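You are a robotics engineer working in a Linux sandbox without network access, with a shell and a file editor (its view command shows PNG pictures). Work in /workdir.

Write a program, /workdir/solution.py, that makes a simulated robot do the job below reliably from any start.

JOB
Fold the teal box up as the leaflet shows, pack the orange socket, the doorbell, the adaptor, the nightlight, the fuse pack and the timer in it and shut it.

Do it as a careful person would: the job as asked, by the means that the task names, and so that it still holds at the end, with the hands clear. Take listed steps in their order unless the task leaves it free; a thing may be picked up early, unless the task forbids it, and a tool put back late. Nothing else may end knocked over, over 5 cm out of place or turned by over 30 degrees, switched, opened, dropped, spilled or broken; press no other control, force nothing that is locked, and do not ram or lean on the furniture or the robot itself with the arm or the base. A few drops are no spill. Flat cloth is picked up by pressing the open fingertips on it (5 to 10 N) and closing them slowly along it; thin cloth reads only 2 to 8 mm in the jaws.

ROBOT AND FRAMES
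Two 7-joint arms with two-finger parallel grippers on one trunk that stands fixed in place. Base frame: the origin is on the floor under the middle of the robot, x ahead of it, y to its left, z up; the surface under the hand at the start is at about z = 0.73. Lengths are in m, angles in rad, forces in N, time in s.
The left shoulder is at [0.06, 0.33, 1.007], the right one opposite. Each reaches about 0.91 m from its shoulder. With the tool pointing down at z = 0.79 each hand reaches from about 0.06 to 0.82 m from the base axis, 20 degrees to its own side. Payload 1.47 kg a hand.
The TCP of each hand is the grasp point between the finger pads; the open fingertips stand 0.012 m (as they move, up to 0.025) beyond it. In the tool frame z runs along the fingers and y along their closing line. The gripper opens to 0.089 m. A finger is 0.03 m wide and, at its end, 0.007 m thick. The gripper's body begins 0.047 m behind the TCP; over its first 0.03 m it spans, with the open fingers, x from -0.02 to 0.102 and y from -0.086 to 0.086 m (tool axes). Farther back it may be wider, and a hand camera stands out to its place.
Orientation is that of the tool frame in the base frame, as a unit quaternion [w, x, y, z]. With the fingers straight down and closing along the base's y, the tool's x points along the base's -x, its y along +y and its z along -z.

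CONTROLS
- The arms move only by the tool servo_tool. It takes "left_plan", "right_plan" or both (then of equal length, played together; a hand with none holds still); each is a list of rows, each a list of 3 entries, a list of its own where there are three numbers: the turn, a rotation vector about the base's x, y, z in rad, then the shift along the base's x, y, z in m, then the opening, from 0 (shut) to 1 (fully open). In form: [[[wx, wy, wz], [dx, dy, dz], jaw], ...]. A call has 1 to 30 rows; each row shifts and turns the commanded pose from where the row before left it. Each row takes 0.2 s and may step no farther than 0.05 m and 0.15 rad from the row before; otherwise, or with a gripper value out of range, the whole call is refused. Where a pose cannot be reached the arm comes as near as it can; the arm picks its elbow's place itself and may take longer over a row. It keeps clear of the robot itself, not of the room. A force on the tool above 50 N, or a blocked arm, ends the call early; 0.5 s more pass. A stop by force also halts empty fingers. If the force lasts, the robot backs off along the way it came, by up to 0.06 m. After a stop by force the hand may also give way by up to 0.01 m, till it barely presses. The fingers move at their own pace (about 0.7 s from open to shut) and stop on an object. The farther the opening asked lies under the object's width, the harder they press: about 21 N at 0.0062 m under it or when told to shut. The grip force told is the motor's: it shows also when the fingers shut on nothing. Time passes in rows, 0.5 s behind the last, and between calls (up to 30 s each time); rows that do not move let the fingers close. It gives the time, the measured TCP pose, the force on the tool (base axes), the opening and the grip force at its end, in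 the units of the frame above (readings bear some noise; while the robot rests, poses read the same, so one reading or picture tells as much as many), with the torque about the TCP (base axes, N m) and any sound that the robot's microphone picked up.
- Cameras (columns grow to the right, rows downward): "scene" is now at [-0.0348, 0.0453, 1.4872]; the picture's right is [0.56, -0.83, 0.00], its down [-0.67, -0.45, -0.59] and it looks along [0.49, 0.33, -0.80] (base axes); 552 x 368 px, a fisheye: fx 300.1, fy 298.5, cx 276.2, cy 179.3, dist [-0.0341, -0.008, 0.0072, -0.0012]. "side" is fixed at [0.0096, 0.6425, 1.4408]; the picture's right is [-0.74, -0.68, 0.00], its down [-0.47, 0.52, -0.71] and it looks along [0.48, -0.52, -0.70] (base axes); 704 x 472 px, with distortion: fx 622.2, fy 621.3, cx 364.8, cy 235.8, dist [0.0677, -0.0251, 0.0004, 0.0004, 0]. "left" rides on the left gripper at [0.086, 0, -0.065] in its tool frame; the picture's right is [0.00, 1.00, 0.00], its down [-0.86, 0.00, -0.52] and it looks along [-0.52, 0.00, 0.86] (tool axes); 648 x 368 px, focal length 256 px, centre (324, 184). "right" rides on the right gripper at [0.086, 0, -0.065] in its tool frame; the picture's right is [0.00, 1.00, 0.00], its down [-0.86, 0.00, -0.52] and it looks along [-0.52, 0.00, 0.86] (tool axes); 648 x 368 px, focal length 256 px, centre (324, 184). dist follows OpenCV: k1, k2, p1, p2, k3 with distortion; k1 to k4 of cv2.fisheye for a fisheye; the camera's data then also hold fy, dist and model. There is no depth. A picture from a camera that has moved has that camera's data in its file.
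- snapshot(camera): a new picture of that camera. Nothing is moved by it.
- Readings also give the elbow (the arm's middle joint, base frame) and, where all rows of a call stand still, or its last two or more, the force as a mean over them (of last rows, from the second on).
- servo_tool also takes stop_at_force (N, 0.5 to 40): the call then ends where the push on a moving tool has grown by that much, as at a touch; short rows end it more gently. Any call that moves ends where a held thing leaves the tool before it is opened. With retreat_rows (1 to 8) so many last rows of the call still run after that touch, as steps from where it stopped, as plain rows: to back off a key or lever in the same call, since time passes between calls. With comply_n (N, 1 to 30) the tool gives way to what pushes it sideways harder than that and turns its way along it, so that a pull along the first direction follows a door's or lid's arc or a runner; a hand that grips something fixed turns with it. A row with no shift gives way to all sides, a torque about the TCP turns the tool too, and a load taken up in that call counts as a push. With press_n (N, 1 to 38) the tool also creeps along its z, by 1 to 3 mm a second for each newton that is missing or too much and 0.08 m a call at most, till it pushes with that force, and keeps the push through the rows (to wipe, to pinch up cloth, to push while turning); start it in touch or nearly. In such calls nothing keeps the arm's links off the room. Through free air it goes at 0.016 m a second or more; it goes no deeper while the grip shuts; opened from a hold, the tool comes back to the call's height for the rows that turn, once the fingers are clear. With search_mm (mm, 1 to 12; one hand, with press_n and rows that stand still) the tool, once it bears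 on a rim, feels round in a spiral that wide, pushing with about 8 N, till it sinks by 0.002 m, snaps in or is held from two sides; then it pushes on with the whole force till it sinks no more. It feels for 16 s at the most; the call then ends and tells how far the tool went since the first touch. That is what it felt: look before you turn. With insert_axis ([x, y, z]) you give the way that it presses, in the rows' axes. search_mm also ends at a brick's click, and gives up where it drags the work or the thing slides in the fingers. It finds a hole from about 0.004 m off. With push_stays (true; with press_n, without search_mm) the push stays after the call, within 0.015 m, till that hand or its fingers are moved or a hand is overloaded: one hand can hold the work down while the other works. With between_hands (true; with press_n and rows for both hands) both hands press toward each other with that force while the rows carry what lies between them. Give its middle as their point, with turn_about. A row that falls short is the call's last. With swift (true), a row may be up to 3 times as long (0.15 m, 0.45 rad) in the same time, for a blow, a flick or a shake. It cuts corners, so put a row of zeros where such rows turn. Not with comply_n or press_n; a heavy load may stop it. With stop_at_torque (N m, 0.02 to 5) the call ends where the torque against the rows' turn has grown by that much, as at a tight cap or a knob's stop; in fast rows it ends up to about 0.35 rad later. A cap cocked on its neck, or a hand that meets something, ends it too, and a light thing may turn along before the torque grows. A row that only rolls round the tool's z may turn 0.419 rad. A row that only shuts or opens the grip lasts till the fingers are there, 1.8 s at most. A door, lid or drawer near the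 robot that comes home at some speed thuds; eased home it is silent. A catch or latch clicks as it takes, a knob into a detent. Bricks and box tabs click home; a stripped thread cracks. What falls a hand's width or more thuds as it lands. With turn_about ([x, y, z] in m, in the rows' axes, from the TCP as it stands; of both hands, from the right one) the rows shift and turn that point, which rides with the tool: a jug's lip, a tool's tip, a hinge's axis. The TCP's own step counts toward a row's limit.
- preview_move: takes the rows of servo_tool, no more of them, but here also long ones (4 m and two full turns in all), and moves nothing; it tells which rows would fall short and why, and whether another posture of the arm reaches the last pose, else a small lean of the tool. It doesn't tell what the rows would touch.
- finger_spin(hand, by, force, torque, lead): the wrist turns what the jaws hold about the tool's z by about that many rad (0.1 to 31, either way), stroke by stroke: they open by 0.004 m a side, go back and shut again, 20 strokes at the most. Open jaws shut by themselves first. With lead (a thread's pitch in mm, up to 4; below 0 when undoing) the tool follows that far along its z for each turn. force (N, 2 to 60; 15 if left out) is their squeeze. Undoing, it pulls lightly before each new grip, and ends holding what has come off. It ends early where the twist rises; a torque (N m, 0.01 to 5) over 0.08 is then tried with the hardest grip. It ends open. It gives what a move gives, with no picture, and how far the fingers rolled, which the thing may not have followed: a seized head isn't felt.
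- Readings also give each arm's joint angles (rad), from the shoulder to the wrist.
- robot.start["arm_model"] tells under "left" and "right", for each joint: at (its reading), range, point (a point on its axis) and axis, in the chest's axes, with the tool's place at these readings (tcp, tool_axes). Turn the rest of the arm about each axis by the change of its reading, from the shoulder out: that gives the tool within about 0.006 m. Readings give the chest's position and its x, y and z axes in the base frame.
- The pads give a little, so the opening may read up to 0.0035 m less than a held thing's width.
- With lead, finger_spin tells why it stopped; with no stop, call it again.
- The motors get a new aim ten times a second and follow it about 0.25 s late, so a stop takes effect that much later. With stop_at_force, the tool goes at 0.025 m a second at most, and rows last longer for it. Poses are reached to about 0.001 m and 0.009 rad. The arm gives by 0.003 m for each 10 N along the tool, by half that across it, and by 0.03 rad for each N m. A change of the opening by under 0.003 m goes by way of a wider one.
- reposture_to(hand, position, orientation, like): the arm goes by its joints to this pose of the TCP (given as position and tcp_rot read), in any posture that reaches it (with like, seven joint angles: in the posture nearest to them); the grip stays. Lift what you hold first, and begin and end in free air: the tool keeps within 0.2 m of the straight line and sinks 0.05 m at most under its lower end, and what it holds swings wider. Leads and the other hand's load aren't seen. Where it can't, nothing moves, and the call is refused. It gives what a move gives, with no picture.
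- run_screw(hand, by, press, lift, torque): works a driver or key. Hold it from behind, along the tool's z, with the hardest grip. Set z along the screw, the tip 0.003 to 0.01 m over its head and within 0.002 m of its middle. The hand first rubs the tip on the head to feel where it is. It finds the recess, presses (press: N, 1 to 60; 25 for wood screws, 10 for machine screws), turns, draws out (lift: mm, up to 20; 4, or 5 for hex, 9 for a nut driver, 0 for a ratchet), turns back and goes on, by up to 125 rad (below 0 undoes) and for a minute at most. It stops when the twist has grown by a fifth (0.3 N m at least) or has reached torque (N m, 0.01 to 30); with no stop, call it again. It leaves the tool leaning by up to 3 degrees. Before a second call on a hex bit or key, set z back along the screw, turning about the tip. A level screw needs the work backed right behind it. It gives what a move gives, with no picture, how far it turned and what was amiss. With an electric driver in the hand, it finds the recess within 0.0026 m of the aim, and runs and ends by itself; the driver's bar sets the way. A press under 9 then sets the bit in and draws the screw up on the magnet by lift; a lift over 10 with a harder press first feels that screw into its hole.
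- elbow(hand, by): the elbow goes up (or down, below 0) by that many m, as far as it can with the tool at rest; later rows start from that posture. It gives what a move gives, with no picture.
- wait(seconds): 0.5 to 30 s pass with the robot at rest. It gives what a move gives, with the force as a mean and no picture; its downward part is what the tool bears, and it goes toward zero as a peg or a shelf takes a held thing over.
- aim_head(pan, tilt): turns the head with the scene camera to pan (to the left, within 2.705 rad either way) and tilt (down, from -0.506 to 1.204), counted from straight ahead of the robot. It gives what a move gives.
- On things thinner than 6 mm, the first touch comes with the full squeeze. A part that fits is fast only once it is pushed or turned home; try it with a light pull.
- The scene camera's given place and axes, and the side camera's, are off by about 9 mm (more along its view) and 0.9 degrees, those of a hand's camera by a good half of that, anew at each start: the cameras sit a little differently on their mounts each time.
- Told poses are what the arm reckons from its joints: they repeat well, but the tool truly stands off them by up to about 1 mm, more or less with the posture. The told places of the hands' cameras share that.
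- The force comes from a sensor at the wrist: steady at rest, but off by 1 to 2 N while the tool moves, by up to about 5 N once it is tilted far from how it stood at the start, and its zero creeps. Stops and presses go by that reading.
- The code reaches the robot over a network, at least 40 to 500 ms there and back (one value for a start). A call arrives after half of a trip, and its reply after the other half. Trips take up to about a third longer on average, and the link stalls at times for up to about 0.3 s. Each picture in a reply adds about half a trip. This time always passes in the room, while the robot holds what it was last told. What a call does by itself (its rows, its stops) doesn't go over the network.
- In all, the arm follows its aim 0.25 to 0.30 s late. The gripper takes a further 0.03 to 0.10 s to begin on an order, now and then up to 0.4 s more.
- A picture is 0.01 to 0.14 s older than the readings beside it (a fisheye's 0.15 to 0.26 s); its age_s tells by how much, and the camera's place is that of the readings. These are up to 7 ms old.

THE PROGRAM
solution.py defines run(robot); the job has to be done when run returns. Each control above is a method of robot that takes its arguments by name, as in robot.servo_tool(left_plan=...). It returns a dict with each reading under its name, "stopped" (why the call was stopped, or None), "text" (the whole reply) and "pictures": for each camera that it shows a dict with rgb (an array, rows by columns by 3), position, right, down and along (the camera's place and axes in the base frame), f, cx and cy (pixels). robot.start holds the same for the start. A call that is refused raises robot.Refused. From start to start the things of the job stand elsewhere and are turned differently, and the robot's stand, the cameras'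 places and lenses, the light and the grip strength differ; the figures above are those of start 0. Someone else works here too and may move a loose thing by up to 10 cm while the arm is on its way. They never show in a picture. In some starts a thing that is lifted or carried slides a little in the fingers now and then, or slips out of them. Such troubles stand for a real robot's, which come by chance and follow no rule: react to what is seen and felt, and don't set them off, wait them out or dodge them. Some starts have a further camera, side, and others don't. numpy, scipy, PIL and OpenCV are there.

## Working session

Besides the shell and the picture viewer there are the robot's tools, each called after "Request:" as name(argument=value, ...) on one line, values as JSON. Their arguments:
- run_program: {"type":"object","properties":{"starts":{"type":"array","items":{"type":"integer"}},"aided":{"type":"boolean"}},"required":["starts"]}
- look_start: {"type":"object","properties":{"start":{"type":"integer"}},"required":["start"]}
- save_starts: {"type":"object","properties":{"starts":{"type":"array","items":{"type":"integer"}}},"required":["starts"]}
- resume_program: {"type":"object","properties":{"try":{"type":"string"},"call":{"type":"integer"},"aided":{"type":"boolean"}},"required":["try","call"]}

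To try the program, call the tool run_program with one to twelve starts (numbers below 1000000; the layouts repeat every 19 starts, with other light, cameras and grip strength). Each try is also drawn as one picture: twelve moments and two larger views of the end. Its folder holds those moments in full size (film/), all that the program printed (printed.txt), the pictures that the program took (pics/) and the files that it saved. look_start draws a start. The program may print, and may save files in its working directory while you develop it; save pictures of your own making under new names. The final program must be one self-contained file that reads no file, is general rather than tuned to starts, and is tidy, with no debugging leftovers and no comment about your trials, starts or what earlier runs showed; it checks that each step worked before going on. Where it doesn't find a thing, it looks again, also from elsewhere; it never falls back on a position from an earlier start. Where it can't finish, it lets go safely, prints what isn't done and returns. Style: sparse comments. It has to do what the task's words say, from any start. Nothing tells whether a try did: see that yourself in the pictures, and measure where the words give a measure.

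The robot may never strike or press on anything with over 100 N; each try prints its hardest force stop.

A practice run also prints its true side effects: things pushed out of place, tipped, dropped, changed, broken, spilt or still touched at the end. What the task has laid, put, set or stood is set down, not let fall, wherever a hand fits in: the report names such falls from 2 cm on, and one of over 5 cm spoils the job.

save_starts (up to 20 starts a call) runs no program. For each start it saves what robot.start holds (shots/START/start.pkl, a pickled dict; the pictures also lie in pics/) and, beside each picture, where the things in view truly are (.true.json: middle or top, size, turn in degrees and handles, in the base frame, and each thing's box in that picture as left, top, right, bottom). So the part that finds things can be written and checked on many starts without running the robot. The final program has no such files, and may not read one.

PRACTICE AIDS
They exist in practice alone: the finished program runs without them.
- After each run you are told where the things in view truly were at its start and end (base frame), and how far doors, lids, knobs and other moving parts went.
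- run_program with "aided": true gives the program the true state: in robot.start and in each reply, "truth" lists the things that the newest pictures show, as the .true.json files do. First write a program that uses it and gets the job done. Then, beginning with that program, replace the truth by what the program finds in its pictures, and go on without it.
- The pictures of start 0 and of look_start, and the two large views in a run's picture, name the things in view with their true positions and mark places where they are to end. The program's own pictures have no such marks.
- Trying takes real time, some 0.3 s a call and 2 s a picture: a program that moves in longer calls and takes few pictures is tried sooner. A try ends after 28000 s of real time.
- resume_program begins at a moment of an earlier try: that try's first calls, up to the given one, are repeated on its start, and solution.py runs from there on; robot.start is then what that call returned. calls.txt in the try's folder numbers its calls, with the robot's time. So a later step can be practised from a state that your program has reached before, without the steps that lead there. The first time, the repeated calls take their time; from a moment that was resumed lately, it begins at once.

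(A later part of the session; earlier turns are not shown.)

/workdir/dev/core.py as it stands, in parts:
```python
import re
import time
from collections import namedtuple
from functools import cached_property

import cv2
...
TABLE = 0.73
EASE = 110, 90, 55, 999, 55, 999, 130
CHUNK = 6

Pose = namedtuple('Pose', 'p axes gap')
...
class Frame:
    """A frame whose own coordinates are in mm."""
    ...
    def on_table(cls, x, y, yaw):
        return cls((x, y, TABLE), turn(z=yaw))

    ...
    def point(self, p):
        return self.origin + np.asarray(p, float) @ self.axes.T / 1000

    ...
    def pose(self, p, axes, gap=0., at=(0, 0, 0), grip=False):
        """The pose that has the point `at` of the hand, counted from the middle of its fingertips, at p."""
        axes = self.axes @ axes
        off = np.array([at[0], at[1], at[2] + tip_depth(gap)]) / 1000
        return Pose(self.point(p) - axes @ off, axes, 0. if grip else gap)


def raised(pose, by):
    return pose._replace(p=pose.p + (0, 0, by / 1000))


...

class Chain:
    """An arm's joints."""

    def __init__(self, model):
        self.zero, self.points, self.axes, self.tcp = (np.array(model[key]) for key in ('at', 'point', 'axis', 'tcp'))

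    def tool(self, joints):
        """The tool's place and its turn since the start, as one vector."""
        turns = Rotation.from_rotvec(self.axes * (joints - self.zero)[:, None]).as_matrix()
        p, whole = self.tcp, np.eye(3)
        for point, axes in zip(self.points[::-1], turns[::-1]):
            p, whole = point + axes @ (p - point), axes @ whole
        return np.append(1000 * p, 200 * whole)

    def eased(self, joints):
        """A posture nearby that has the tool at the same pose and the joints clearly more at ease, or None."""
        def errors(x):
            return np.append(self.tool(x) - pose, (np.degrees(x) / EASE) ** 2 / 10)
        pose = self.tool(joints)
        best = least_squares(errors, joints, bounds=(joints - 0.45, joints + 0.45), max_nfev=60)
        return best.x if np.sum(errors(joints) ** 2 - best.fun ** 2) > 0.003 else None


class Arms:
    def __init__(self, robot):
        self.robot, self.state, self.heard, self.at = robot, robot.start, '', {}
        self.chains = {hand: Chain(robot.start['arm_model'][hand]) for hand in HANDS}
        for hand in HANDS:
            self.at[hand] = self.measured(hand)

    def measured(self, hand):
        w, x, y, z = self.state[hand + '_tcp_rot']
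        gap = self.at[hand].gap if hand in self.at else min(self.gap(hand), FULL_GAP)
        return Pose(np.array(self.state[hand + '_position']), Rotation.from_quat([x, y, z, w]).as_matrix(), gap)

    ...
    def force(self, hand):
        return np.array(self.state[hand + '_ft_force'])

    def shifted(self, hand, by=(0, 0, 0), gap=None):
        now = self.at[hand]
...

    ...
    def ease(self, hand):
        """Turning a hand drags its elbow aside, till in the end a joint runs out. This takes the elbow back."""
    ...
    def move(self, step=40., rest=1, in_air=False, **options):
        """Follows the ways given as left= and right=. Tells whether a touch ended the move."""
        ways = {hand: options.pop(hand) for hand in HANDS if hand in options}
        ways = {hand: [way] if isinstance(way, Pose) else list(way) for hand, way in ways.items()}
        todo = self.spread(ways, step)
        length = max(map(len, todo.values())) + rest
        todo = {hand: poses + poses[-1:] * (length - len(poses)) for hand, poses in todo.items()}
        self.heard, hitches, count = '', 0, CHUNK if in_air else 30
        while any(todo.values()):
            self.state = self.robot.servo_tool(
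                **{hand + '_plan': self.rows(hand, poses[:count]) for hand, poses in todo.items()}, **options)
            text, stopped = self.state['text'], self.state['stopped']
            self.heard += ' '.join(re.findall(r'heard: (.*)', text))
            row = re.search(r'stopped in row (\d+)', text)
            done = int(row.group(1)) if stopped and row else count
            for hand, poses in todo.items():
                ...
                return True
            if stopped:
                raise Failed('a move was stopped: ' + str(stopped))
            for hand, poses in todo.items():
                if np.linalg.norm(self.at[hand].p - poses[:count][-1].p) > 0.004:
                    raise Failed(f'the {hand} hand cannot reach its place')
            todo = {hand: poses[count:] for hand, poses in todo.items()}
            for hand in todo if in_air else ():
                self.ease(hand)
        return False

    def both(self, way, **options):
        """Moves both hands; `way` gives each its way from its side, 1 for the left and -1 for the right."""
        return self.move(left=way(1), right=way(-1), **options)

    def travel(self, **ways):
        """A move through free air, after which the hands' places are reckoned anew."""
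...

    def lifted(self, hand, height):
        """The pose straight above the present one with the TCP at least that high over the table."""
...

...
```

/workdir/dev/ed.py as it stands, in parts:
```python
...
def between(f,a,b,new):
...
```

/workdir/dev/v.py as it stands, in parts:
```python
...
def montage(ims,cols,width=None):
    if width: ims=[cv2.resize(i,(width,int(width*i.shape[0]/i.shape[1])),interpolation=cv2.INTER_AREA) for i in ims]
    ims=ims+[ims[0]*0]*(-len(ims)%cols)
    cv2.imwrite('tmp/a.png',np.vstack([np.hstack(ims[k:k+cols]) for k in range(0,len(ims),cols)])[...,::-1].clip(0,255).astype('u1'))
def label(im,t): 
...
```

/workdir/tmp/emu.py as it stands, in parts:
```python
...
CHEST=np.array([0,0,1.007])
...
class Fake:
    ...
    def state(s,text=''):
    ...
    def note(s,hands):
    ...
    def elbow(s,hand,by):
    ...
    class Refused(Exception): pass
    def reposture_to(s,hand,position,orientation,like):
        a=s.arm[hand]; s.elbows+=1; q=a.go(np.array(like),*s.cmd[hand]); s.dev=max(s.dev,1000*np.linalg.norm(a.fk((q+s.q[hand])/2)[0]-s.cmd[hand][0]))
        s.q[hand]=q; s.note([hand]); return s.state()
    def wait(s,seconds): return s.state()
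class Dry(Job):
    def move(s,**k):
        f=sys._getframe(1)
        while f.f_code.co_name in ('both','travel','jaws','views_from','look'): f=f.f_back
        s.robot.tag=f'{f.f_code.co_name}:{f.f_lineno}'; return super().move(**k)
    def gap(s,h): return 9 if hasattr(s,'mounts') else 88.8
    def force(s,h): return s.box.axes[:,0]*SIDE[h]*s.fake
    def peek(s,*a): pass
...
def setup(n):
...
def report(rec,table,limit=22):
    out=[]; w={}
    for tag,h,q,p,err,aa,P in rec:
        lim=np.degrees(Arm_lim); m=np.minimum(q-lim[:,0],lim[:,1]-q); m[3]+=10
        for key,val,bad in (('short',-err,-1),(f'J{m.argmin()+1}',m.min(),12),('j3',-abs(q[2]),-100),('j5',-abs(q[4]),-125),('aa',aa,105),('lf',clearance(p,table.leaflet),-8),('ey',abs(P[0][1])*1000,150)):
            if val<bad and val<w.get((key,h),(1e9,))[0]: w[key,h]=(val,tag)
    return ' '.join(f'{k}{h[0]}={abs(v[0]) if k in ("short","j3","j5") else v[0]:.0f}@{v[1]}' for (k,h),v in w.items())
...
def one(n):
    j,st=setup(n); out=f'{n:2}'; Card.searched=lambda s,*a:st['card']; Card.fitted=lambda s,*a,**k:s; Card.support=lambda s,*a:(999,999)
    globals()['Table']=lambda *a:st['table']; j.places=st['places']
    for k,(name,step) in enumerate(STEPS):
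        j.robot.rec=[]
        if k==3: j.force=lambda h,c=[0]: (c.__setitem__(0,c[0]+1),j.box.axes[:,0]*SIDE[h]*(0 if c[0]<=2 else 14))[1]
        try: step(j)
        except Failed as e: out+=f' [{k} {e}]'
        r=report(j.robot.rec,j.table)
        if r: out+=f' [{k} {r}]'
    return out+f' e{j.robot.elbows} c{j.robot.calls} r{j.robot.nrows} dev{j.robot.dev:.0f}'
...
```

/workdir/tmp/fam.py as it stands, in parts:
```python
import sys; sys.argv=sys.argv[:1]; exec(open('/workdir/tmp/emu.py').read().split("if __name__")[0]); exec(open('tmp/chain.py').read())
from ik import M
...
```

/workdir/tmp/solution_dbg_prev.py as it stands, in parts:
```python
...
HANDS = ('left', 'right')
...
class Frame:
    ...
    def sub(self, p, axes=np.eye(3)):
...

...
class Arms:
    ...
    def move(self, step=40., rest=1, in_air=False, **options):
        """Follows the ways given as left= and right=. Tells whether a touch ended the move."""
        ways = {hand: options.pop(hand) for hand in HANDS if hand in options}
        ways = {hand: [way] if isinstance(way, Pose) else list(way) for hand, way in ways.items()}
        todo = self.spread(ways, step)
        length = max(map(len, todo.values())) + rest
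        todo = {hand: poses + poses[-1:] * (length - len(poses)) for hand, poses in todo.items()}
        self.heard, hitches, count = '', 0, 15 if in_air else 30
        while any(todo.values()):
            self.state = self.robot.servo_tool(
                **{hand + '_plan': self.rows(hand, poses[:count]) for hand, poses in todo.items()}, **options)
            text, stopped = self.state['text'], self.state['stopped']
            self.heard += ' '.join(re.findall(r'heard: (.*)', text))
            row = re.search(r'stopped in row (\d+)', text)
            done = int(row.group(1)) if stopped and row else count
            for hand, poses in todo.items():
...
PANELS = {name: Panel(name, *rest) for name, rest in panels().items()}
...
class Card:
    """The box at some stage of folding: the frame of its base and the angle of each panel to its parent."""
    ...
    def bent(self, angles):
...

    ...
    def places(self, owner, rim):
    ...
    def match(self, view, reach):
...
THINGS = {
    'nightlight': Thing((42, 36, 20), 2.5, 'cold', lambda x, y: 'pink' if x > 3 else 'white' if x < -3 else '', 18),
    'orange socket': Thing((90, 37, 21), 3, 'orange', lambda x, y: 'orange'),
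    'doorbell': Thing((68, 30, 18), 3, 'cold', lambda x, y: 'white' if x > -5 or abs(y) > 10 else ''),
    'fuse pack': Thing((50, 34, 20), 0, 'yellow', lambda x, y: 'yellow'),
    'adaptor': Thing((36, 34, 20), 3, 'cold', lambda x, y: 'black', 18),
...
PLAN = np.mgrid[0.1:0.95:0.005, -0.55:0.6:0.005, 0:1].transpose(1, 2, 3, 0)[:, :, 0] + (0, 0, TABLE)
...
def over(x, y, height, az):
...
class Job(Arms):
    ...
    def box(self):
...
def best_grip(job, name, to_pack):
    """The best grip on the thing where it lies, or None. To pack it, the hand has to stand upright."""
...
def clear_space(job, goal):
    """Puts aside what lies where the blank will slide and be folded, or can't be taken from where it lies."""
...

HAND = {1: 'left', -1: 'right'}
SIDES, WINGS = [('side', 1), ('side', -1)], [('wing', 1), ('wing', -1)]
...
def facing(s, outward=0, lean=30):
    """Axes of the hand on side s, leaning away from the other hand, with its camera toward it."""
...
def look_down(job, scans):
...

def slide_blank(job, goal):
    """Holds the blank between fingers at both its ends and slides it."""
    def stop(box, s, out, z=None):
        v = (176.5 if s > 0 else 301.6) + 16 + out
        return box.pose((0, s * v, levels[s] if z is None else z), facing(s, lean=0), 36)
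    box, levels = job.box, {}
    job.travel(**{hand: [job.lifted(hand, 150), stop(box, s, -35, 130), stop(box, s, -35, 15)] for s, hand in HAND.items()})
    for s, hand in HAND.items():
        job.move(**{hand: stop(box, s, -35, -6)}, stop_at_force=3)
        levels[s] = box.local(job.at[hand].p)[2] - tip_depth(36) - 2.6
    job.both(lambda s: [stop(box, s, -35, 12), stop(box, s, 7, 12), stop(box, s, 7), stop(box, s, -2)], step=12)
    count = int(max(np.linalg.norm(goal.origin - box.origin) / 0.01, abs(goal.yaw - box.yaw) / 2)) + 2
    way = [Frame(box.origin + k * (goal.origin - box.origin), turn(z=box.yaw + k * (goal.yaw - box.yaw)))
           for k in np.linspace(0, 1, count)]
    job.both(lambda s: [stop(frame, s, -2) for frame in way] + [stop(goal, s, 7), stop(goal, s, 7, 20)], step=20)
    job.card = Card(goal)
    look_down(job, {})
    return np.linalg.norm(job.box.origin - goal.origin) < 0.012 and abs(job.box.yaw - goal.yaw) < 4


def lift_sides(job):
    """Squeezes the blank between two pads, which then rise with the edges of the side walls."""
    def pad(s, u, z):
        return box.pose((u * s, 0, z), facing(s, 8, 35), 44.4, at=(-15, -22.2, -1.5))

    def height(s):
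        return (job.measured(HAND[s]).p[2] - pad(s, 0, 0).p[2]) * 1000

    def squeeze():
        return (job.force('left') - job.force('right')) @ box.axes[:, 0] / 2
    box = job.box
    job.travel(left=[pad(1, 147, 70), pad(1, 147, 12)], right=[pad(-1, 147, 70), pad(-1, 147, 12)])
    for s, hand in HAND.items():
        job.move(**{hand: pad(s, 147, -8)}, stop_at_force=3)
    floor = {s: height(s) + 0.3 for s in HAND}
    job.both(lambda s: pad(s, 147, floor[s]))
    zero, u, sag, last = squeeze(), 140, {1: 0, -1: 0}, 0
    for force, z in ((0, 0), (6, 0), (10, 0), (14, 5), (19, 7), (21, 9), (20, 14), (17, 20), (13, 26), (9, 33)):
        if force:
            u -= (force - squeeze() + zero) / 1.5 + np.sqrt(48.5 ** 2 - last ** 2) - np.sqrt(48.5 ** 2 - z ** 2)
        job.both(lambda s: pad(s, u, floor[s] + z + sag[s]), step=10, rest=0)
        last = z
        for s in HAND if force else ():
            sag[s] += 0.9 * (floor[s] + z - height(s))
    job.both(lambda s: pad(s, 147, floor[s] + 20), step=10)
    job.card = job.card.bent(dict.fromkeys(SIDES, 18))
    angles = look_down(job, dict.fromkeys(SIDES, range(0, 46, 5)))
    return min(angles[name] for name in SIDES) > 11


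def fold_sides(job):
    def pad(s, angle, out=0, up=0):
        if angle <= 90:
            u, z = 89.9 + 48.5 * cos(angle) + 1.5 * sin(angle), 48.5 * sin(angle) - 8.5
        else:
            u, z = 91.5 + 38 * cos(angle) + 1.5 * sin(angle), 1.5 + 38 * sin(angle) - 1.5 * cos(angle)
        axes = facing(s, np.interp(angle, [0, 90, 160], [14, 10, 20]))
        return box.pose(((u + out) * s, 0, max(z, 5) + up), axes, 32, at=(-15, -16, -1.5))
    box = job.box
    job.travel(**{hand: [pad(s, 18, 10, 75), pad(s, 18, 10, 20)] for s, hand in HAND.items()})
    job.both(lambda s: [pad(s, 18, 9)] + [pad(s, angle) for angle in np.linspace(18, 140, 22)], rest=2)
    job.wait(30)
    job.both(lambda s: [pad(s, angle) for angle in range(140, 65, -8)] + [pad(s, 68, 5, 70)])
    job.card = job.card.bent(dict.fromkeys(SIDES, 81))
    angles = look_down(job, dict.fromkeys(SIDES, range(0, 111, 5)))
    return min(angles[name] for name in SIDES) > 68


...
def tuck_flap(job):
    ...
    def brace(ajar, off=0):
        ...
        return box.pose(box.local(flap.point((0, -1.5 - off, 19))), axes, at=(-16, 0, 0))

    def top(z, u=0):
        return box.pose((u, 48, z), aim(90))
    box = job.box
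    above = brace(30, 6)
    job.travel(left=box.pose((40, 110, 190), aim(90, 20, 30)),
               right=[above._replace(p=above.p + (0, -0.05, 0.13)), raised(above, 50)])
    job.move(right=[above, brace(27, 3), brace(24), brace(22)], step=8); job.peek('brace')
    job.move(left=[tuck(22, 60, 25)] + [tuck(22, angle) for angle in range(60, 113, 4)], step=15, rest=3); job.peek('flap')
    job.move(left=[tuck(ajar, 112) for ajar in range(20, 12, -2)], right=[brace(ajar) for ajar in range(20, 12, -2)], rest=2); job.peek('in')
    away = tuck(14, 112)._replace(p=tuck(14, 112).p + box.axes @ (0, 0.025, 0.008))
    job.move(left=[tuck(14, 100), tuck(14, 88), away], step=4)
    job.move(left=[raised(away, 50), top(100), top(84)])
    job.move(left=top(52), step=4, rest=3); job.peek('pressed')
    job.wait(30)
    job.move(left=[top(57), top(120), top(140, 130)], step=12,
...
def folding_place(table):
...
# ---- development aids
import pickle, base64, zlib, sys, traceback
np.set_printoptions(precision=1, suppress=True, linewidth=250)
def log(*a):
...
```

```bash
cd /workdir && python3 - <<'E'
import sys; sys.path.insert(0,'dev'); from ed import *
between('core','class Chain','class Arms','')
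sub('core',"        self.chains = {hand: Chain(robot.start['arm_model'][hand]) for hand in HANDS}\n",'')
sub('core','EASE = 110, 90, 55, 999, 55, 999, 130\nCHUNK = 6\n','')
sub('core','CHUNK if in_air','15 if in_air')
between('core','    def ease','    def move','''    def raise_elbow(self, hand):
        """Rolling a hand drags its elbow aside, till in the end a joint runs out."""
        _, pitch, swivel = np.degrees(self.state[hand + '_joint angles'][:3])
        if abs(swivel) > 20 and abs(pitch) > 8:
            self.state = self.robot.elbow(hand=hand, by=0.3)

    def swing(self, hand, pose, like):
        """Goes by the joints to a posture like this one, on ways where rows would flip the wrist over."""
        self.state = self.robot.reposture_to(hand=hand, position=pose.p.tolist(), like=np.radians(like).tolist(),
                                             orientation=np.roll(Rotation.from_matrix(pose.axes).as_quat(), 1).tolist())
        self.at[hand] = self.measured(hand)

''')
sub('core','self.ease(hand)','self.raise_elbow(hand)')
s=open('tmp/emu.py').read()
i=s.index('    def reposture_to'); j=s.index('    def wait(s,seconds)')
s=s[:i]+'''    def reposture_to(s,hand,position,orientation,like):
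        a=s.arm[hand]; p=np.array(position)-CHEST; Rt=Rotation.from_quat(np.roll(orientation,-1)).as_matrix(); like=np.array(like); s.tag='swing'
        def err(x):
            p1,R1,_,_=a.fk(x); return np.r_[1000*(p1-p),200*(R1-Rt).ravel(),.3*(x-like)]
        q=least_squares(err,like).x; q0=s.q[hand]; p0=s.cmd[hand][0]; way=[]
        for k in np.linspace(0,1,9):
            s.q[hand]=q0+k*(q-q0); s.cmd[hand]=a.fk(s.q[hand])[:2]; s.note([hand]); way.append(s.cmd[hand][0]-p0-k*(p-p0))
        s.cmd[hand]=p,Rt; way=np.array(way)*1000
        if os.environ.get('V'): print('swing',hand,np.degrees(q0).round(),np.degrees(q).round(),way.min(0).round(),way.max(0).round())
        return s.state()
'''+s[j:]
s=s.replace("        r=report(","        if os.environ.get('V')=='2' and k in eval(os.environ['K']):\n            last={}\n            for tag,h,q,*_ in j.robot.rec: last[tag,h]=q\n            for (tag,h),q in last.items(): print(k,tag,h,q.round().astype(int))\n        r=report(")
open('tmp/emu.py','w').write(s)
E
for n in 0 4; do V=2 K='(2,3,13)' python3 tmp/emu.py $n 2>&1 | grep -E '^(2 look.*right|3 .*right|13 .*left|13 tuck.*right)' | cut -c1-120; done
```

```text
2 look_down:936 right [  35  -11  -16  157   61   38 -123]
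3 lift_sides:971 right [  49    4   14  152  146   14 -172]
3 lift_sides:973 right [  52    9   10  151  150   17 -175]
3 lift_sides:975 right [  54    8    7  152  150   17 -175]
3 lift_sides:980 right [  54    3    7  152  134   13 -161]
3 lift_sides:984 right [  56    4    7  152  145   14 -171]
3 look_down:936 right [  18  -11    0  156   64   41 -125]
13 tuck_flap:1267 left [ 90 -53 -17 170 -56  46 -68]
13 tuck_flap:1267 right [ 35  33  -1  94  22  89 116]
13 tuck_flap:1269 right [ 37  35  -1  99  22  78 115]
13 tuck_flap:1270 left [ 77 -11 -27 161 -74   5 -59]
13 tuck_flap:1271 left [ 74  -5 -26 158 -92   2 -40]
13 tuck_flap:1271 right [ 39  30  -2 106  20  70 116]
13 tuck_flap:1273 left [ 76 -10 -23 162 -83   6 -46]
13 tuck_flap:1274 left [ 108   -3  -52  143   -4   39 -121]
13 tuck_flap:1275 left [ 108    5  -51  144    7   33 -128]
13 tuck_flap:1277 left [  87  -40  -43  155  -31   60 -112]
13 tuck_flap:1277 right [ 31  13  -8 110  13  86 108]
13 look_across:1223 left [ 19 -29  11 152   6  58 116]
2 look_down:936 right [  10   12    1  129   56   46 -122]
3 lift_sides:971 right [  27   15   18  139  107   15 -151]
3 lift_sides:973 right [  28   19   17  137  113   15 -158]
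3 lift_sides:975 right [  28   19   17  137  113   15 -158]
3 lift_sides:980 right [  25   15   18  138   98   15 -142]
3 lift_sides:984 right [  27   15   19  139  107   15 -151]
3 look_down:936 right [   8   12    4  129   56   46 -121]
13 tuck_flap:1267 left [ 63 -38 -15 166 -52  23 -89]
13 tuck_flap:1267 right [ 24  52   9  62  13 101 120]
13 tuck_flap:1269 right [ 25  51   8  72  12  90 118]
13 tuck_flap:1270 left [  52   -1   -6  158  -12   -4 -122]
13 tuck_flap:1271 left [ 62   4 -24 154 -55  -8 -85]
13 tuck_flap:1271 right [ 26  45   8  82  11  80 118]
13 tuck_flap:1273 left [ 107   11  -69  143 -113  -15  -22]
13 tuck_flap:1274 left [  85   50  -63   95 -132  -66    9]
13 tuck_flap:1275 left [  84   52  -61   97 -129  -63    7]
13 tuck_flap:1277 left [  88   33  -75  114 -144  -62   -3]
13 tuck_flap:1277 right [ 16  30   4  84   8  94 109]
13 look_across:1223 left [  68   87 -112  100 -107  -95  175]
```

```bash
cd /workdir && python3 - <<'E'
import sys; sys.path.insert(0,'dev'); from ed import *
sub('fold','''def slide_blank(''','''def reach_sides(job, left, right):
    """At the near side wall the right hand leans toward its shoulder, so that its wrist has to bend backward."""
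    job.travel(left=raised(left, 50))
    job.swing('right', raised(right, 50), (40, 15, 0, 155, -25, -25, -30))
    job.travel(left=left, right=right)


def leave_sides(job, angle, most):
    job.move(left=job.lifted('left', 130), right=job.lifted('right', 130))
    job.swing('right', job.box.pose((0, -150, 130), facing(-1, lean=38)), (15, 0, 0, 145, 60, 42, -123))
    job.card = job.card.bent(dict.fromkeys(SIDES, angle))
    angles = look_down(job, dict.fromkeys(SIDES, range(0, most, 5)))
    return min(angles[name] for name in SIDES)


def slide_blank(''')
sub('fold','''    job.travel(left=[pad(1, 147, 70), pad(1, 147, 12)], right=[pad(-1, 147, 70), pad(-1, 147, 12)])
''','''    reach_sides(job, pad(1, 147, 70), pad(-1, 147, 70))
    job.both(lambda s: pad(s, 147, 12))
''')
sub('fold','''    job.card = job.card.bent(dict.fromkeys(SIDES, 18))
    angles = look_down(job, dict.fromkeys(SIDES, range(0, 46, 5)))
    return min(angles[name] for name in SIDES) > 11
''','''    return leave_sides(job, 18, 46) > 11
''')
sub('fold','''    job.travel(**{hand: [pad(s, 18, 10, 75), pad(s, 18, 10, 20)] for s, hand in HAND.items()})
    job.both(lambda s: [pad(s, 18, 9)]''','''    reach_sides(job, pad(1, 18, 10, 75), pad(-1, 18, 10, 75))
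    job.both(lambda s: [pad(s, 18, 10, 20), pad(s, 18, 9)]''')
sub('fold','''    job.card = job.card.bent(dict.fromkeys(SIDES, 81))
    angles = look_down(job, dict.fromkeys(SIDES, range(0, 111, 5)))
    return min(angles[name] for name in SIDES) > 68
''','''    return leave_sides(job, 81, 111) > 68
''')
sub('fold','''    job.move(right=[above, brace(27, 3)''','''    job.swing('left', job.at['left'], TUCK)
    job.move(right=[above, brace(27, 3)''')
sub('fold','HAND = {','TUCK = 115, -50, -60, 160, -75, 55, -55\nHAND = {')
E
for n in 0 4; do V=2 K='(3,13)' python3 tmp/emu.py $n 2>&1 | grep -E '^(swing|3 .*right|13 .*left| *[0-9]+ \[)' | cut -c1-220; done
```

```text
swing right [  35.  -11.  -16.  157.   61.   38. -123.] [  27.  -10.    8.  157. -100.  -25.   53.] [ -0. -72. -15.] [137.  20.  30.]
swing right [ 22.  -8.  13. 162. -84. -25.  35.] [  12.  -19.   -1.  157.   53.   48. -119.] [  -0. -103.  -28.] [138.   2.   7.]
3 swing right [  12  -19   -1  157   53   48 -119]
3 reach_sides:945 right [ 30  -2   9 168 -55 -27   7]
3 lift_sides:988 right [ 33  16  14 169 -23 -39 -22]
3 lift_sides:990 right [ 35  23  13 168 -19 -43 -27]
3 lift_sides:992 right [ 35  23  13 168 -19 -43 -26]
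3 lift_sides:997 right [ 26  13  14 167 -33 -34 -17]
3 lift_sides:1001 right [ 33  16  14 170 -23 -39 -22]
3 leave_sides:949 right [ 22  -8  13 162 -84 -25  35]
3 look_down:937 right [  16  -11    2  156   64   41 -125]
swing right [  16.  -11.    2.  156.   64.   41. -125.] [ 69. -28. -10. 172.  -9.   3. -22.] [  0. -36. -24.] [30.  0. -0.]
swing right [  33.   -5.    5.  148. -118.  -19.   73.] [  12.  -19.   -1.  157.   53.   48. -119.] [  0. -88. -18.] [145.  26.  35.]
swing left [ 90. -53. -17. 170. -56.  46. -68.] [115. -63. -36. 168. -71.  67. -58.] [-1. -0. -0.] [0. 2. 4.]
13 tuck_flap:1280 left [ 90 -53 -17 170 -56  46 -68]
13 swing left [115 -63 -36 168 -71  67 -58]
13 tuck_flap:1284 left [124 -32 -73 159 -91  30 -52]
13 tuck_flap:1285 left [130 -29 -80 159 -97  27 -45]
13 tuck_flap:1287 left [127 -31 -72 161 -93  30 -44]
13 tuck_flap:1288 left [145 -35 -87 139 -46  53 -89]
13 tuck_flap:1289 left [151 -35 -96 140 -50  48 -87]
13 tuck_flap:1291 left [106 -56 -58 153 -47  73 -98]
13 look_across:1236 left [ 19 -29  12 152   7  58 115]
 0 [4 shortr=2@fold_sides:1017] [10 J7l=7@leave_front:1132] [11 J7l=2@pack:911] [12 lfr=-19@lower_lid:1252] e27 c313 r2332 dev0
swing right [  10.   12.    1.  129.   56.   46. -122.] [  48.   12.  -26.  131. -110.  -36.   55.] [  -0. -102.  -20.] [166.  23.  43.]
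swing right [  21.   13.    3.  132. -111.  -30.   52.] [  11.    7.   -4.  129.   52.   52. -120.] [  -0. -114.  -23.] [163.  15.  28.]
3 swing right [  11    7   -4  129   52   52 -120]
3 reach_sides:945 right [ 26  17  -3 137 -96 -30  36]
3 lift_sides:988 right [ 24  26  -1 142 -71 -31   7]
3 lift_sides:990 right [ 26  29  -2 143 -64 -33   0]
3 lift_sides:992 right [ 26  29  -2 143 -64 -33   0]
3 lift_sides:997 right [ 20  26   1 135 -84 -29  19]
3 lift_sides:1001 right [ 22  26   1 142 -71 -30   6]
3 leave_sides:949 right [  21   13    3  132 -111  -30   52]
3 look_down:937 right [  13   12   -2  129   57   47 -122]
swing right [  13.   12.   -2.  129.   57.   47. -122.] [  59.    6.  -30.  130. -126.  -28.   75.] [ -0. -86. -17.] [157.  37.  58.]
swing right [  32.   14.   -6.  123. -126.  -29.   71.] [  11.    7.   -4.  129.   52.   52. -120.] [  -0. -103.  -19.] [166.  32.  54.]
swing left [ 64. -38. -16. 166. -52.  23. -88.] [107. -59. -51. 162. -82.  57. -71.] [-3. -0. -0.] [ 0.  5. 17.]
13 tuck_flap:1280 left [ 64 -38 -16 166 -52  23 -88]
13 swing left [107 -59 -51 162 -82  57 -71]
13 tuck_flap:1284 left [131 -42 -90 149 -92  33 -67]
13 tuck_flap:1285 left [135 -42 -95 149 -98  33 -63]
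13 tuck_flap:1287 left [132 -41 -90 152 -96  33 -60]
13 tuck_flap:1288 left [151 -43 -98 126 -52  60 -97]
13 tuck_flap:1289 left [ 154  -45 -103  127  -56   57  -95]
13 tuck_flap:1291 left [ 113  -49  -72  139  -50   70 -108]
13 look_across:1236 left [  7 -11  16 136   4  55 111]
 4 [4 j5r=126@leave_sides:949] [13 j3l=103@tuck_flap:1289] e19 c326 r2342 dev0
```

```bash
cd /workdir && cat > tmp/fam.py <<'E'
import sys; sys.argv=sys.argv[:1]; exec(open('/workdir/tmp/emu.py').read().split("if __name__")[0])
np.set_printoptions(precision=0,suppress=True)
def family(h,pose,seed,n=60,every=10):
    a=Arm(h); a.lim=a.lim*3; P=(pose.p-CHEST,pose.axes)
    def err(x):
        p,Rm,_,_=a.fk(x); return np.r_[1000*(p-P[0]),200*(Rm-P[1]).ravel(),.3*(x-np.radians(seed))]
    q0=least_squares(err,np.radians(seed)).x; out=[]
    for sg in (-1,1):
        q=q0; d=sg*np.linalg.svd(a.fk(q)[2])[2][-1]; part=[]
        for i in range(n+1):
            J=a.fk(q)[2]; U,S,V=np.linalg.svd(J*np.array([4,4,4,1,1,1])[:,None]); d=V[-1]*np.sign(V[-1]@d)
            if i%every==0 and (i or sg>0): part.append(f'  {np.degrees(q)} elbow {(a.fk(q)[3][3]+CHEST)*1000} s {S[-1]:.2f}')
            q=a.go(q+.05*d,*P,n=2)
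        out+=part[::sg]
    print('\n'.join(out))
for x in (.36,.45):
    b=Frame.on_table(x,0,0); print('sides',x); family('right',b.pose((-130,0,10),facing(-1,14,30),32),(49,4,14,152,130,14,-162),50)
E
python3 tmp/fam.py
```

```text
sides 0.36
  [ -26.   25.   73.  155.  214.   17. -267.] elbow [ 206. -346. 1266.] s 0.28
  [ -15.   16.   66.  153.  203.   13. -247.] elbow [ 171. -309. 1283.] s 0.19
  [   1.   11.   55.  152.  192.   11. -229.] elbow [ 143. -286. 1290.] s 0.15
  [  19.    8.   40.  151.  184.   10. -217.] elbow [ 123. -272. 1292.] s 0.14
  [  39.    6.   22.  151.  179.   10. -208.] elbow [ 109. -264. 1293.] s 0.15
  [  60.    6.    3.  151.  175.   10. -202.] elbow [  98. -259. 1293.] s 0.15
  [  80.    6.  -15.  151.  171.   10. -196.] elbow [  88. -254. 1293.] s 0.15
  [ 100.    7.  -34.  152.  167.   11. -189.] elbow [  75. -249. 1293.] s 0.15
  [ 120.    9.  -51.  152.  161.   12. -180.] elbow [  57. -242. 1291.] s 0.16
  [ 137.   14.  -66.  154.  153.   14. -165.] elbow [  26. -233. 1286.] s 0.18
  [ 151.   23.  -74.  156.  143.   20. -147.] elbow [ -26. -223. 1271.] s 0.26
sides 0.45
  [ 137.   44.  -76.  153.  124.   42. -130.] elbow [ -59. -148. 1210.] s 0.34
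  [ 126.   27.  -67.  150.  126.   28. -143.] elbow [  10. -179. 1258.] s 0.29
  [ 110.   18.  -52.  148.  130.   20. -154.] elbow [  59. -204. 1277.] s 0.23
  [  91.   13.  -35.  146.  134.   15. -163.] elbow [  89. -220. 1282.] s 0.19
  [  71.   12.  -16.  145.  139.   12. -171.] elbow [ 109. -231. 1284.] s 0.17
  [  52.   12.    2.  144.  144.   10. -179.] elbow [ 127. -242. 1283.] s 0.15
  [  33.   13.   20.  142.  151.    7. -190.] elbow [ 146. -254. 1282.] s 0.14
  [  16.   15.   33.  141.  161.    5. -205.] elbow [ 167. -269. 1278.] s 0.15
  [   3.   19.   43.  140.  175.    4. -224.] elbow [ 188. -287. 1272.] s 0.17
  [  -7.   22.   49.  140.  190.    5. -245.] elbow [ 206. -308. 1265.] s 0.21
  [ -17.   27.   54.  142.  205.    6. -266.] elbow [ 224. -335. 1255.] s 0.23
```

```bash
cd /workdir && python3 - <<'E'
import sys; sys.path.insert(0,'dev'); from ed import *
between('fold','def reach_sides','    job.move(left=job.lifted','''def leave_sides(job, angle, most):
    """Measures the side walls. At the near one the right wrist stands nearly straight and may have flipped."""
''')
sub('fold','''    reach_sides(job, pad(1, 147, 70), pad(-1, 147, 70))
    job.both(lambda s: pad(s, 147, 12))
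''','''    job.travel(**{hand: [pad(s, 147, 70), pad(s, 147, 12)] for s, hand in HAND.items()})
''')
sub('fold','''    reach_sides(job, pad(1, 18, 10, 75), pad(-1, 18, 10, 75))
    job.both(lambda s: [pad(s, 18, 10, 20), pad(s, 18, 9)]''','''    job.travel(**{hand: [pad(s, 18, 10, 75), pad(s, 18, 10, 20)] for s, hand in HAND.items()})
    job.both(lambda s: [pad(s, 18, 9)]''')
sub('fold','TUCK = 115, -50, -60, 160, -75, 55, -55\n','')
sub('fold','TUCK)','(100, -50, -40, 160, -65, 50, -65))')
between('core','        self.state = self.robot.reposture_to','\n    def move','''        turned = np.roll(Rotation.from_matrix(pose.axes).as_quat(), 1)
        with suppress(self.robot.Refused):
            self.state = self.robot.reposture_to(hand=hand, position=pose.p.tolist(), orientation=turned.tolist(),
                                                 like=np.radians(like).tolist())
        self.at[hand] = self.measured(hand)
''')
sub('core','import time\nfrom collections import namedtuple\n','from collections import namedtuple\nfrom contextlib import suppress\n')
sub('dbg','import pickle,','import time, pickle,')
E
sed -i "s/('j3',-abs(q\[2\]),-100),('j5',-abs(q\[4\]),-125),/('j3',-abs(q[2]),-100),('j6',q[5],-5),/" tmp/emu.py
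python3 tmp/emu.py 2>&1 | sed -E 's/\[[34] J7r=[0-9]+@[a-z_]+:[0-9]+\] ?//g; s/ dev0//' | cut -c1-300; V=1 python3 tmp/emu.py 0 4 | grep swing
```

```text
 0 [4 J7r=0@fold_sides:1008 shortr=4@fold_sides:1011] [10 J7l=7@leave_front:1126] [11 J7l=2@pack:913] [12 lfr=-19@lower_lid:1246] [13 j3l=105@tuck_flap:1283] e26 c310 r2323
 1 [10 J7l=10@leave_front:1126] [11 J7l=8@pack:913] [13 j6l=-6@tuck_flap:1279 j3l=107@tuck_flap:1283] e24 c299 r2268
 2 [10 J7l=7@leave_front:1126] [11 J7l=4@pack:901] [13 j6l=-28@tuck_flap:1278 j3l=114@tuck_flap:1283] e12 c326 r2369
 3 [10 J7l=10@leave_front:1126] [11 J7l=8@pack:913] [13 j6l=-6@tuck_flap:1279 j3l=107@tuck_flap:1283] e17 c323 r2346
 4 [13 j6l=-28@tuck_flap:1278 j3l=114@tuck_flap:1283] e17 c323 r2333
 5 [10 J7l=10@leave_front:1126] [11 J7l=9@pack:913] [13 j6l=-6@tuck_flap:1279 j3l=107@tuck_flap:1283] e22 c326 r2376
 6 [10 J7l=9@leave_front:1126] [11 J7l=10@pack:913] [12 lfr=-23@lower_lid:1245] [13 j3l=111@tuck_flap:1283] e17 c328 r2399
 8 [10 J7l=10@leave_front:1126] [11 J7l=3@pack:913] [13 j6l=-6@tuck_flap:1279 j3l=107@tuck_flap:1283] e18 c307 r2306
10 [10 J7l=9@leave_front:1126] [11 J7l=11@pack:901] [13 j6l=-6@tuck_flap:1279 j3l=107@tuck_flap:1283] e23 c315 r2301
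11 [10 J7l=9@leave_front:1126] [13 j6l=-6@tuck_flap:1279 j3l=107@tuck_flap:1283] e15 c325 r2334
12 [10 J7l=9@leave_front:1126] [11 J7l=6@pack:913] [13 j6l=-6@tuck_flap:1279 j3l=107@tuck_flap:1283] e19 c299 r2257
13 [10 J7l=7@leave_front:1126] [13 j3l=107@tuck_flap:1283] e25 c314 r2287
14 [10 J7l=5@leave_front:1126] [13 j6l=-6@tuck_flap:1279 j3l=107@tuck_flap:1283] e19 c321 r2320
15 [10 J7l=8@leave_front:1126] [13 j3l=109@tuck_flap:1283] e27 c314 r2301
16 [1 the table could not be cleared] [10 J7l=9@leave_front:1126] [11 J7l=2@pack:913] [13 j3l=111@tuck_flap:1283] e21 c420 r2611
17 [1 lfl=-25@put_aside:856] [10 J7l=10@leave_front:1126] [11 J7l=9@pack:913] [13 j6l=-6@tuck_flap:1279 j3l=107@tuck_flap:1283] e24 c328 r2396
18 [10 J7l=1@leave_front:1126] [13 j6l=-6@tuck_flap:1279 j3l=107@tuck_flap:1283] e17 c306 r2273
swing right [  66.  -17.    5.  161.   96.    5. -113.] [  12.  -19.   -1.  157.   53.   48. -119.] [-0.  0. -0.] [26. 33.  6.]
swing right [ 59. -16.  10. 163.  66.   4. -87.] [  12.  -19.   -1.  157.   53.   48. -119.] [  0.   0. -10.] [17. 11. -0.]
swing left [ 90. -53. -17. 170. -56.  46. -68.] [103. -57. -27. 169. -64.  56. -63.] [-0. -0. -0.] [0. 0. 1.]
swing right [  25.   -2.   21.  146.   77.   19. -116.] [  11.    7.   -4.  129.   52.   52. -120.] [-0. -0. -0.] [14. 27.  5.]
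swing right [  26.   -0.   20.  144.   62.   14. -103.] [  11.    7.   -4.  129.   52.   52. -120.] [-0. -0. -3.] [12. 16.  0.]
swing left [ 63. -38. -15. 166. -52.  23. -89.] [ 97. -50. -44. 163. -76.  46. -73.] [-3. -0.  0.] [0. 2. 9.]
```

```bash
cd /workdir && sed -i 's/(100, -50, -40, 160, -65, 50, -65)/(112, -50, -57, 160, -73, 54, -57)/' dev/fold.py && cat > tmp/t15.py <<'E'
import sys; n=int(sys.argv[1]); sys.argv=sys.argv[:1]; exec(open('/workdir/tmp/emu.py').read().split("if __name__")[0])
j,st=setup(n); j.card,j.table,j.places=st['card'],st['table'],st['places']
def draw(j,name):
    im=np.zeros((700,1100,3),np.uint8)+60
    px=lambda p:np.int32(np.stack([600-p[...,1]*1000,850-p[...,0]*1000],-1))
    for p in PLAN[j.table.bare>0]: cv2.circle(im,tuple(map(int,px(p))),3,(60,100,140),-1)
    for c,col in ((j.card,(200,200,0)),(Card(folding_place(j.table)),(0,255,0))):
        for k,pn in PANELS.items(): cv2.polylines(im,[px(c.frames[k].point(np.c_[pn.corners,np.zeros(len(pn.corners))]))],1,col)
    for p in j.table.leaflet[::28]: cv2.circle(im,tuple(map(int,px(p))),2,(255,255,255),-1)
    for k,f in j.places.items():
        cv2.polylines(im,[cv2.convexHull(px(f.point(THINGS[k].shell)))],1,(255,255,255)); cv2.putText(im,k[:5],tuple(map(int,px(f.origin))),0,.4,(0,255,255))
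    return im
a=draw(j,'a')
old=put_aside
def put_aside(job,name):
    p=job.places[name].origin; old(job,name); print(name,p[:2]*1000,job.places[name].origin[:2]*1000,[k[:4] for k in THINGS if best_grip(job,k,True) is None],[k[:4] for k in THINGS if best_grip(job,k,False) is None])
try: clear_space(j,folding_place(j.table))
except Failed as e: print(e)
cv2.imwrite('tmp/a.png',cv2.resize(np.hstack([a,draw(j,'b')]),None,fx=.7,fy=.7,interpolation=cv2.INTER_AREA))
E
python3 tmp/t15.py 16
```

```text
nightlight [281.3 361.1] [310. 365.] ['door'] []
adaptor [645.  237.7] [625. 275.] ['door'] []
orange socket [327.  208.5] [355. 275.] ['door'] []
orange socket [355. 275.] [355. 275.] ['door'] []
orange socket [355. 275.] [355. 275.] ['door'] []
orange socket [355. 275.] [355. 275.] ['door'] []
orange socket [355. 275.] [355. 275.] ['door'] []
orange socket [355. 275.] [355. 275.] ['door'] []
orange socket [355. 275.] [355. 275.] ['door'] []
orange socket [355. 275.] [355. 275.] ['door'] []
orange socket [355. 275.] [355. 275.] ['door'] []
orange socket [355. 275.] [355. 275.] ['door'] []
orange socket [355. 275.] [355. 275.] ['door'] []
orange socket [355. 275.] [355. 275.] ['door'] []
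the table could not be cleared
```

View /workdir/tmp/a.png

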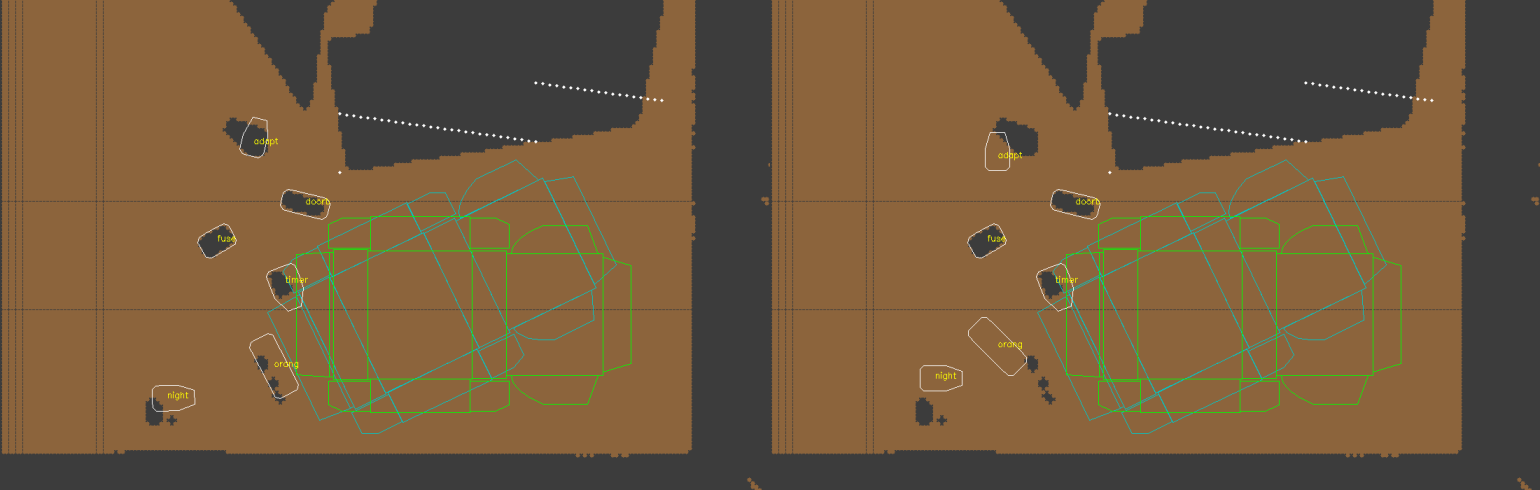

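```bash
cd /workdir && for n in 25 27; do echo "#### $n"; awk '/^== 6/,/^== 7/' runs/043_start$n/log.txt | tail -17 | sed -E 's/\|r .*\|\|/||/' | cut -c1-170; done; echo; for d in runs/043_start*; do echo $d $(awk '/^== 6/,/^== 7/' $d/log.txt | grep -B0 -oE '^\[[0-9]+ [0-9]+\] fold_front:[0-9]+|heard: .*' | grep -B1 heard | tr '\n' ' '); done
```

```text
#### 25
[173 364] fold_front:1053 |l [ 1.6 64.3 80.5] e[ 1.6 -1.5  1.5] F[0.4 0.3 3.2] g56.2
[174 366] fold_front:1054 |l [ 1.2 65.7 68.2] e[ 1.2 -1.3  1.6] F[ 0.9 -0.4  3.7] g56.2
[175 367] fold_front:1055 |l [ 1.8 58.4 59. ] e[ 1.8 -2.6  2.9] F[ 0.4 -0.4  6. ] g39.2
[176 369] fold_front:1056 |l [ 0.7 63.  32.6] e[ 0.7 -2.   1.1] F[ 0.  -2.2  3.3] g32.0
[177 371] fold_front:1057 |l [ 0.6 65.4 32.9] e[ 0.6 -0.1 -0.1] F[0.2 0.3 1.3] g22.7
[178 373] fold_front:1059 |l [ 0.5 66.2 33.4] e[ 0.5 -0.3 -0.6] F[-0.5  1.   0.2] g21.2
[179 374] fold_front:1059 |l [ 0.4 66.8 34. ] e[ 0.4 -0.7 -1. ] F[ 0.2  0.1 -1.2] g20.5
[180 376] fold_front:1059 |l [ 0.6 69.  34.6] e[ 0.6  0.5 -1.4] F[ 0.4  1.3 -2.9] g13.3
[181 377] fold_front:1059 |l [ 0.5 69.8 35.4] e[ 0.5  0.3 -1.5] F[-0.2  2.8 -3.3] g9.4
[182 379] fold_front:1062 |l [ 0.4 69.1 36.5] e[ 0.4 -0.4 -0.4] F[-0.5  0.3  0.1] g40.3 |r [ 90.6 -31.9  47.2] e[-0.9 -0.7 -0.5] F[-0.5 -0.2 -0.2] g40.0
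[183 380] fold_front:1063 |l [ 0.6 69.4 96.7] e[ 0.6 -0.1 -0.2] F[-0.2  0.   0. ] g40.3 |r [ 91.3 -32.2 147.6] e[-0.2 -1.  -0.1] F[-0.5 -0.1  0.3] g40.0
[184 382] fold_front:1065 |l [ 0.4 71.  93.5] e[ 0.4 -0.5 -0.8] F[-0.1  0.3  0.1] g0.0
[185 383] fold_front:1066 |l [-0.1 71.4 81.6] e[-0.1 -0.1  0.3] F[-0.3  0.   0.3] g0.0
[186 384] fold_front:1067 |l [-0.  71.2 78.7] e[0. 0. 0.] F[0.  0.1 0.1] g0.0 || touch
[187 388] look_at_tray:1073 |l [  0.2 100.7 142.1] e[0.2 0.7 0.1] F[-0.5 -0.3  0.3] g88.9 |r [  -0.4 -131.2  141.3] e[-0.4 -1.2 -0.7] F[-0.3 -0.4 -0.3] g88.6
   fit 189 [446.4  -2.5] 1.8 sup((384), 405) 0s  err [ 0.4 -1.5] -0.2 fw=91/90 wt=82/70 iw=97/108
== 7 fold the back wall up call 189 t 388
#### 27
[139 348] fold_front:1053 |l [ 0.6 64.6 80.8] e[ 0.6 -1.2  1.8] F[-0.1 -0.4  3.5] g56.3
[140 349] fold_front:1054 |l [ 0.4 65.9 68.4] e[ 0.4 -1.1  1.8] F[ 1.1 -0.3  3.4] g56.3
[141 351] fold_front:1055 |l [ 0.9 58.5 59.5] e[ 0.9 -2.5  3.4] F[ 0.4 -1.7  5.3] g39.6
[142 352] fold_front:1056 |l [-0.3 62.8 32.9] e[-0.3 -2.2  1.4] F[ 0.9 -2.   3.2] g32.0
[143 355] fold_front:1057 |l [-0.1 65.  33.2] e[-0.1 -0.5  0.2] F[ 0.5 -1.2  2. ] g20.0
[144 356] fold_front:1059 |l [-0.7 68.  33.5] e[-0.7  1.5 -0.5] F[ 0.6  1.5 -0.3] g9.5
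[145 358] fold_front:1059 |l [-0.7 68.3 34. ] e[-0.7  0.8 -1. ] F[-0.3  1.6 -1.1] g9.2
[146 360] fold_front:1059 |l [-0.9 69.  34.8] e[-0.9  0.5 -1.2] F[ 0.6  0.6 -2.6] g9.2
[147 361] fold_front:1059 |l [-0.5 69.7 36. ] e[-0.5  0.2 -0.9] F[ 0.8 -0.5 -3.5] g9.2
[148 363] fold_front:1062 |l [-0.4 69.6 36.4] e[-0.4  0.1 -0.5] F[ 0.   0.  -0.4] g40.3 |r [ 91.2 -31.1  48.3] e[-0.3  0.1  0.6] F[-0.1  0.1  0. ] g40.0
[149 365] fold_front:1063 |l [-0.9 70.1 96.9] e[-0.9  0.6 -0. ] F[ 0.   0.  -0.5] g40.3 |r [ 91.6 -31.4 147.6] e[ 0.1 -0.2 -0.1] F[ 0.2 -0.2  0.4] g40.0
[150 366] fold_front:1065 |l [-0.3 72.1 93.4] e[-0.3  0.6 -0.9] F[-0.2  0.1 -0.4] g0.0
[151 367] fold_front:1066 |l [-0.3 71.2 81.6] e[-0.3 -0.3  0.3] F[-0.2  0.1 -0.2] g0.0
[152 368] fold_front:1067 |l [-0.  70.9 77.2] e[0. 0. 0.] F[-0.6  0.5  0.3] g0.0 || heard: click, click || touch
[153 373] look_at_tray:1073 |l [ -0.1  99.9 142. ] e[-0.1 -0.1 -0. ] F[-0.1 -0.2 -0.7] g88.7 |r [  -0.4 -129.7  141.2] e[-0.4  0.3 -0.8] F[ 0.2 -0.2  0.4] g88.7
   fit 155 [442.    1.9] 1.3 sup((387), 415) 0s  err [-0.  -0.1] 0.3 fw=92/90
== 7 fold the back wall up call 155 t 373

runs/043_start19
runs/043_start20 [140 377] fold_front:1067 heard: click, click || touch
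runs/043_start21 [192 421] fold_front:1067 heard: click, click || touch
runs/043_start23
runs/043_start24 [176 374] fold_front:1067 heard: click, click || touch
runs/043_start25
runs/043_start27 [152 368] fold_front:1067 heard: click, click || touch
runs/043_start29 [163 381] fold_front:1067 heard: click, click || touch
runs/043_start31
runs/043_start32
runs/043_start34 [189 468] fold_front:1067 heard: click, click || touch
runs/043_start35
```

```bash
cd /workdir && python3 - <<'E'
import glob,re,numpy as np
for d in sorted(glob.glob('runs/043_start*')):
    last={}; out=[]
    for l in open(d+'/log.txt'):
        m=re.match(r'   spot (.*) True \[\s*([-\d.]+)\s+([-\d.]+)\s*\] (-?\d+)',l)
        if m:
            p=np.array([float(m[2]),float(m[3])])
            if m[1] in last and np.linalg.norm(p-last[m[1]])>7: out.append(f'{m[1][:5]}:{np.linalg.norm(p-last[m[1]]):.0f}')
            last[m[1]]=p
        if 'set_down' in l: last_set=1
        if 'held thing' in l: out.append('H@'+l.split()[2].split(':')[0][:9])
        if 'heard' in l and 'click' not in l: out.append(l[l.index('heard'):].strip()[:30]+'@'+l.split()[2])
        if l.startswith('== 11'): out.append('|pack')
    print(d[-2:],*out)
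E
```

```text
19
20 |pack orang:260 doorb:154 timer:142
21 orang:82 night:188
23
24
25 doorb:31 |pack night:31 orang:150 doorb:57 fuse :123 adapt:267 timer:222
27 |pack night:86 orang:95 doorb:164 adapt:216
29
31
32
34 timer:83 orang:15 |pack night:110 orang:102 fuse :41 adapt:304 timer:17
35 orang:72
```

```bash
cd /workdir && awk '/^== 6/,/^== 7/' runs/043_start23/log.txt | tail -12 | sed -E 's/\|r .*\|\|/||/' | cut -c1-130; grep -n "" runs/043_start25/calls.txt | sed -n '184,188p' | cut -c1-120; cat dev/core.py > solution.py; cat >> solution.py <<'E'
def run(robot):
    a=Arms(robot); a.at['left']=a.at['left']._replace(gap=0)
    def show(tag):
        T={t['name']:t for t in robot.snapshot(camera='left').get('truth',[])}; T.update({t['name']:t for t in robot.snapshot(camera='right').get('truth',[])})
        print(tag,a.heard,a.at['left'].p,a.force('left'),[(k[9:],round(t['now'],1)) for k,t in T.items() if 'now' in t and 'wall' in k])
    show(0)
    for f in (6,10,16):
        a.move(left=a.shifted('left',(0,0,4))); a.move(left=a.shifted('left',(0,0,-14)),stop_at_force=f); show(f)
E
```

```text
[178 384] fold_front:1059 |l [ 0.9 66.1 33.2] e[ 0.9 -0.4 -0.8] F[ 0.3 -0.4 -0.9] g20.3
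[179 387] fold_front:1059 |l [ 0.5 69.1 33.9] e[ 0.5  1.6 -1.1] F[ 0.5  2.3 -1.7] g9.1
[180 388] fold_front:1059 |l [-0.1 69.6 34.6] e[-0.1  1.1 -1.4] F[ 1.1  2.2 -2.7] g9.6
[181 390] fold_front:1059 |l [-0.2 70.2 35.4] e[-0.2  0.7 -1.5] F[ 1.5  2.  -3.1] g9.6
[182 392] fold_front:1062 |l [ 0.7 69.1 36.7] e[ 0.7 -0.4 -0.2] F[ 0.6  0.  -0.5] g40.3 |r [ 91.  -31.2  47.6] e[-0.5  0.  -0.1] F
[183 393] fold_front:1063 |l [ 0.8 69.4 97. ] e[ 0.8 -0.1  0.1] F[ 0.5  0.2 -0.6] g40.3 |r [ 91.3 -31.1 147.7] e[-0.2  0.  -0. ] F
[184 394] fold_front:1065 |l [ 0.6 71.2 93.3] e[ 0.6 -0.3 -1. ] F[ 0.4  0.1 -0.1] g0.0
[185 395] fold_front:1066 |l [-0.1 71.8 82.4] e[-0.1  0.3  1.1] F[ 0.7 -0.3 -0.2] g0.0
[186 397] fold_front:1067 |l [-0.1 72.3 76.6] e[0. 0. 0.] F[0.5 0.4 0.3] g0.0 || touch
[187 401] look_at_tray:1073 |l [  0.2  98.9 141.8] e[ 0.2 -1.1 -0.2] F[ 0.4  0.  -0.2] g88.9 |r [   0.7 -130.3  141.5] e[ 0.7 -0.3
   fit 189 [516.4  -2.6] -2.4 sup((386), 415) 0s  err [0.4 0.4] -0.4 fw=92/90
== 7 fold the back wall up call 189 t 401
184:184 381.7 s servo_tool
185:185 382.6 s servo_tool
186:186 383.7 s servo_tool
187:187 388.3 s servo_tool
188:188 388.4 s snapshot
```

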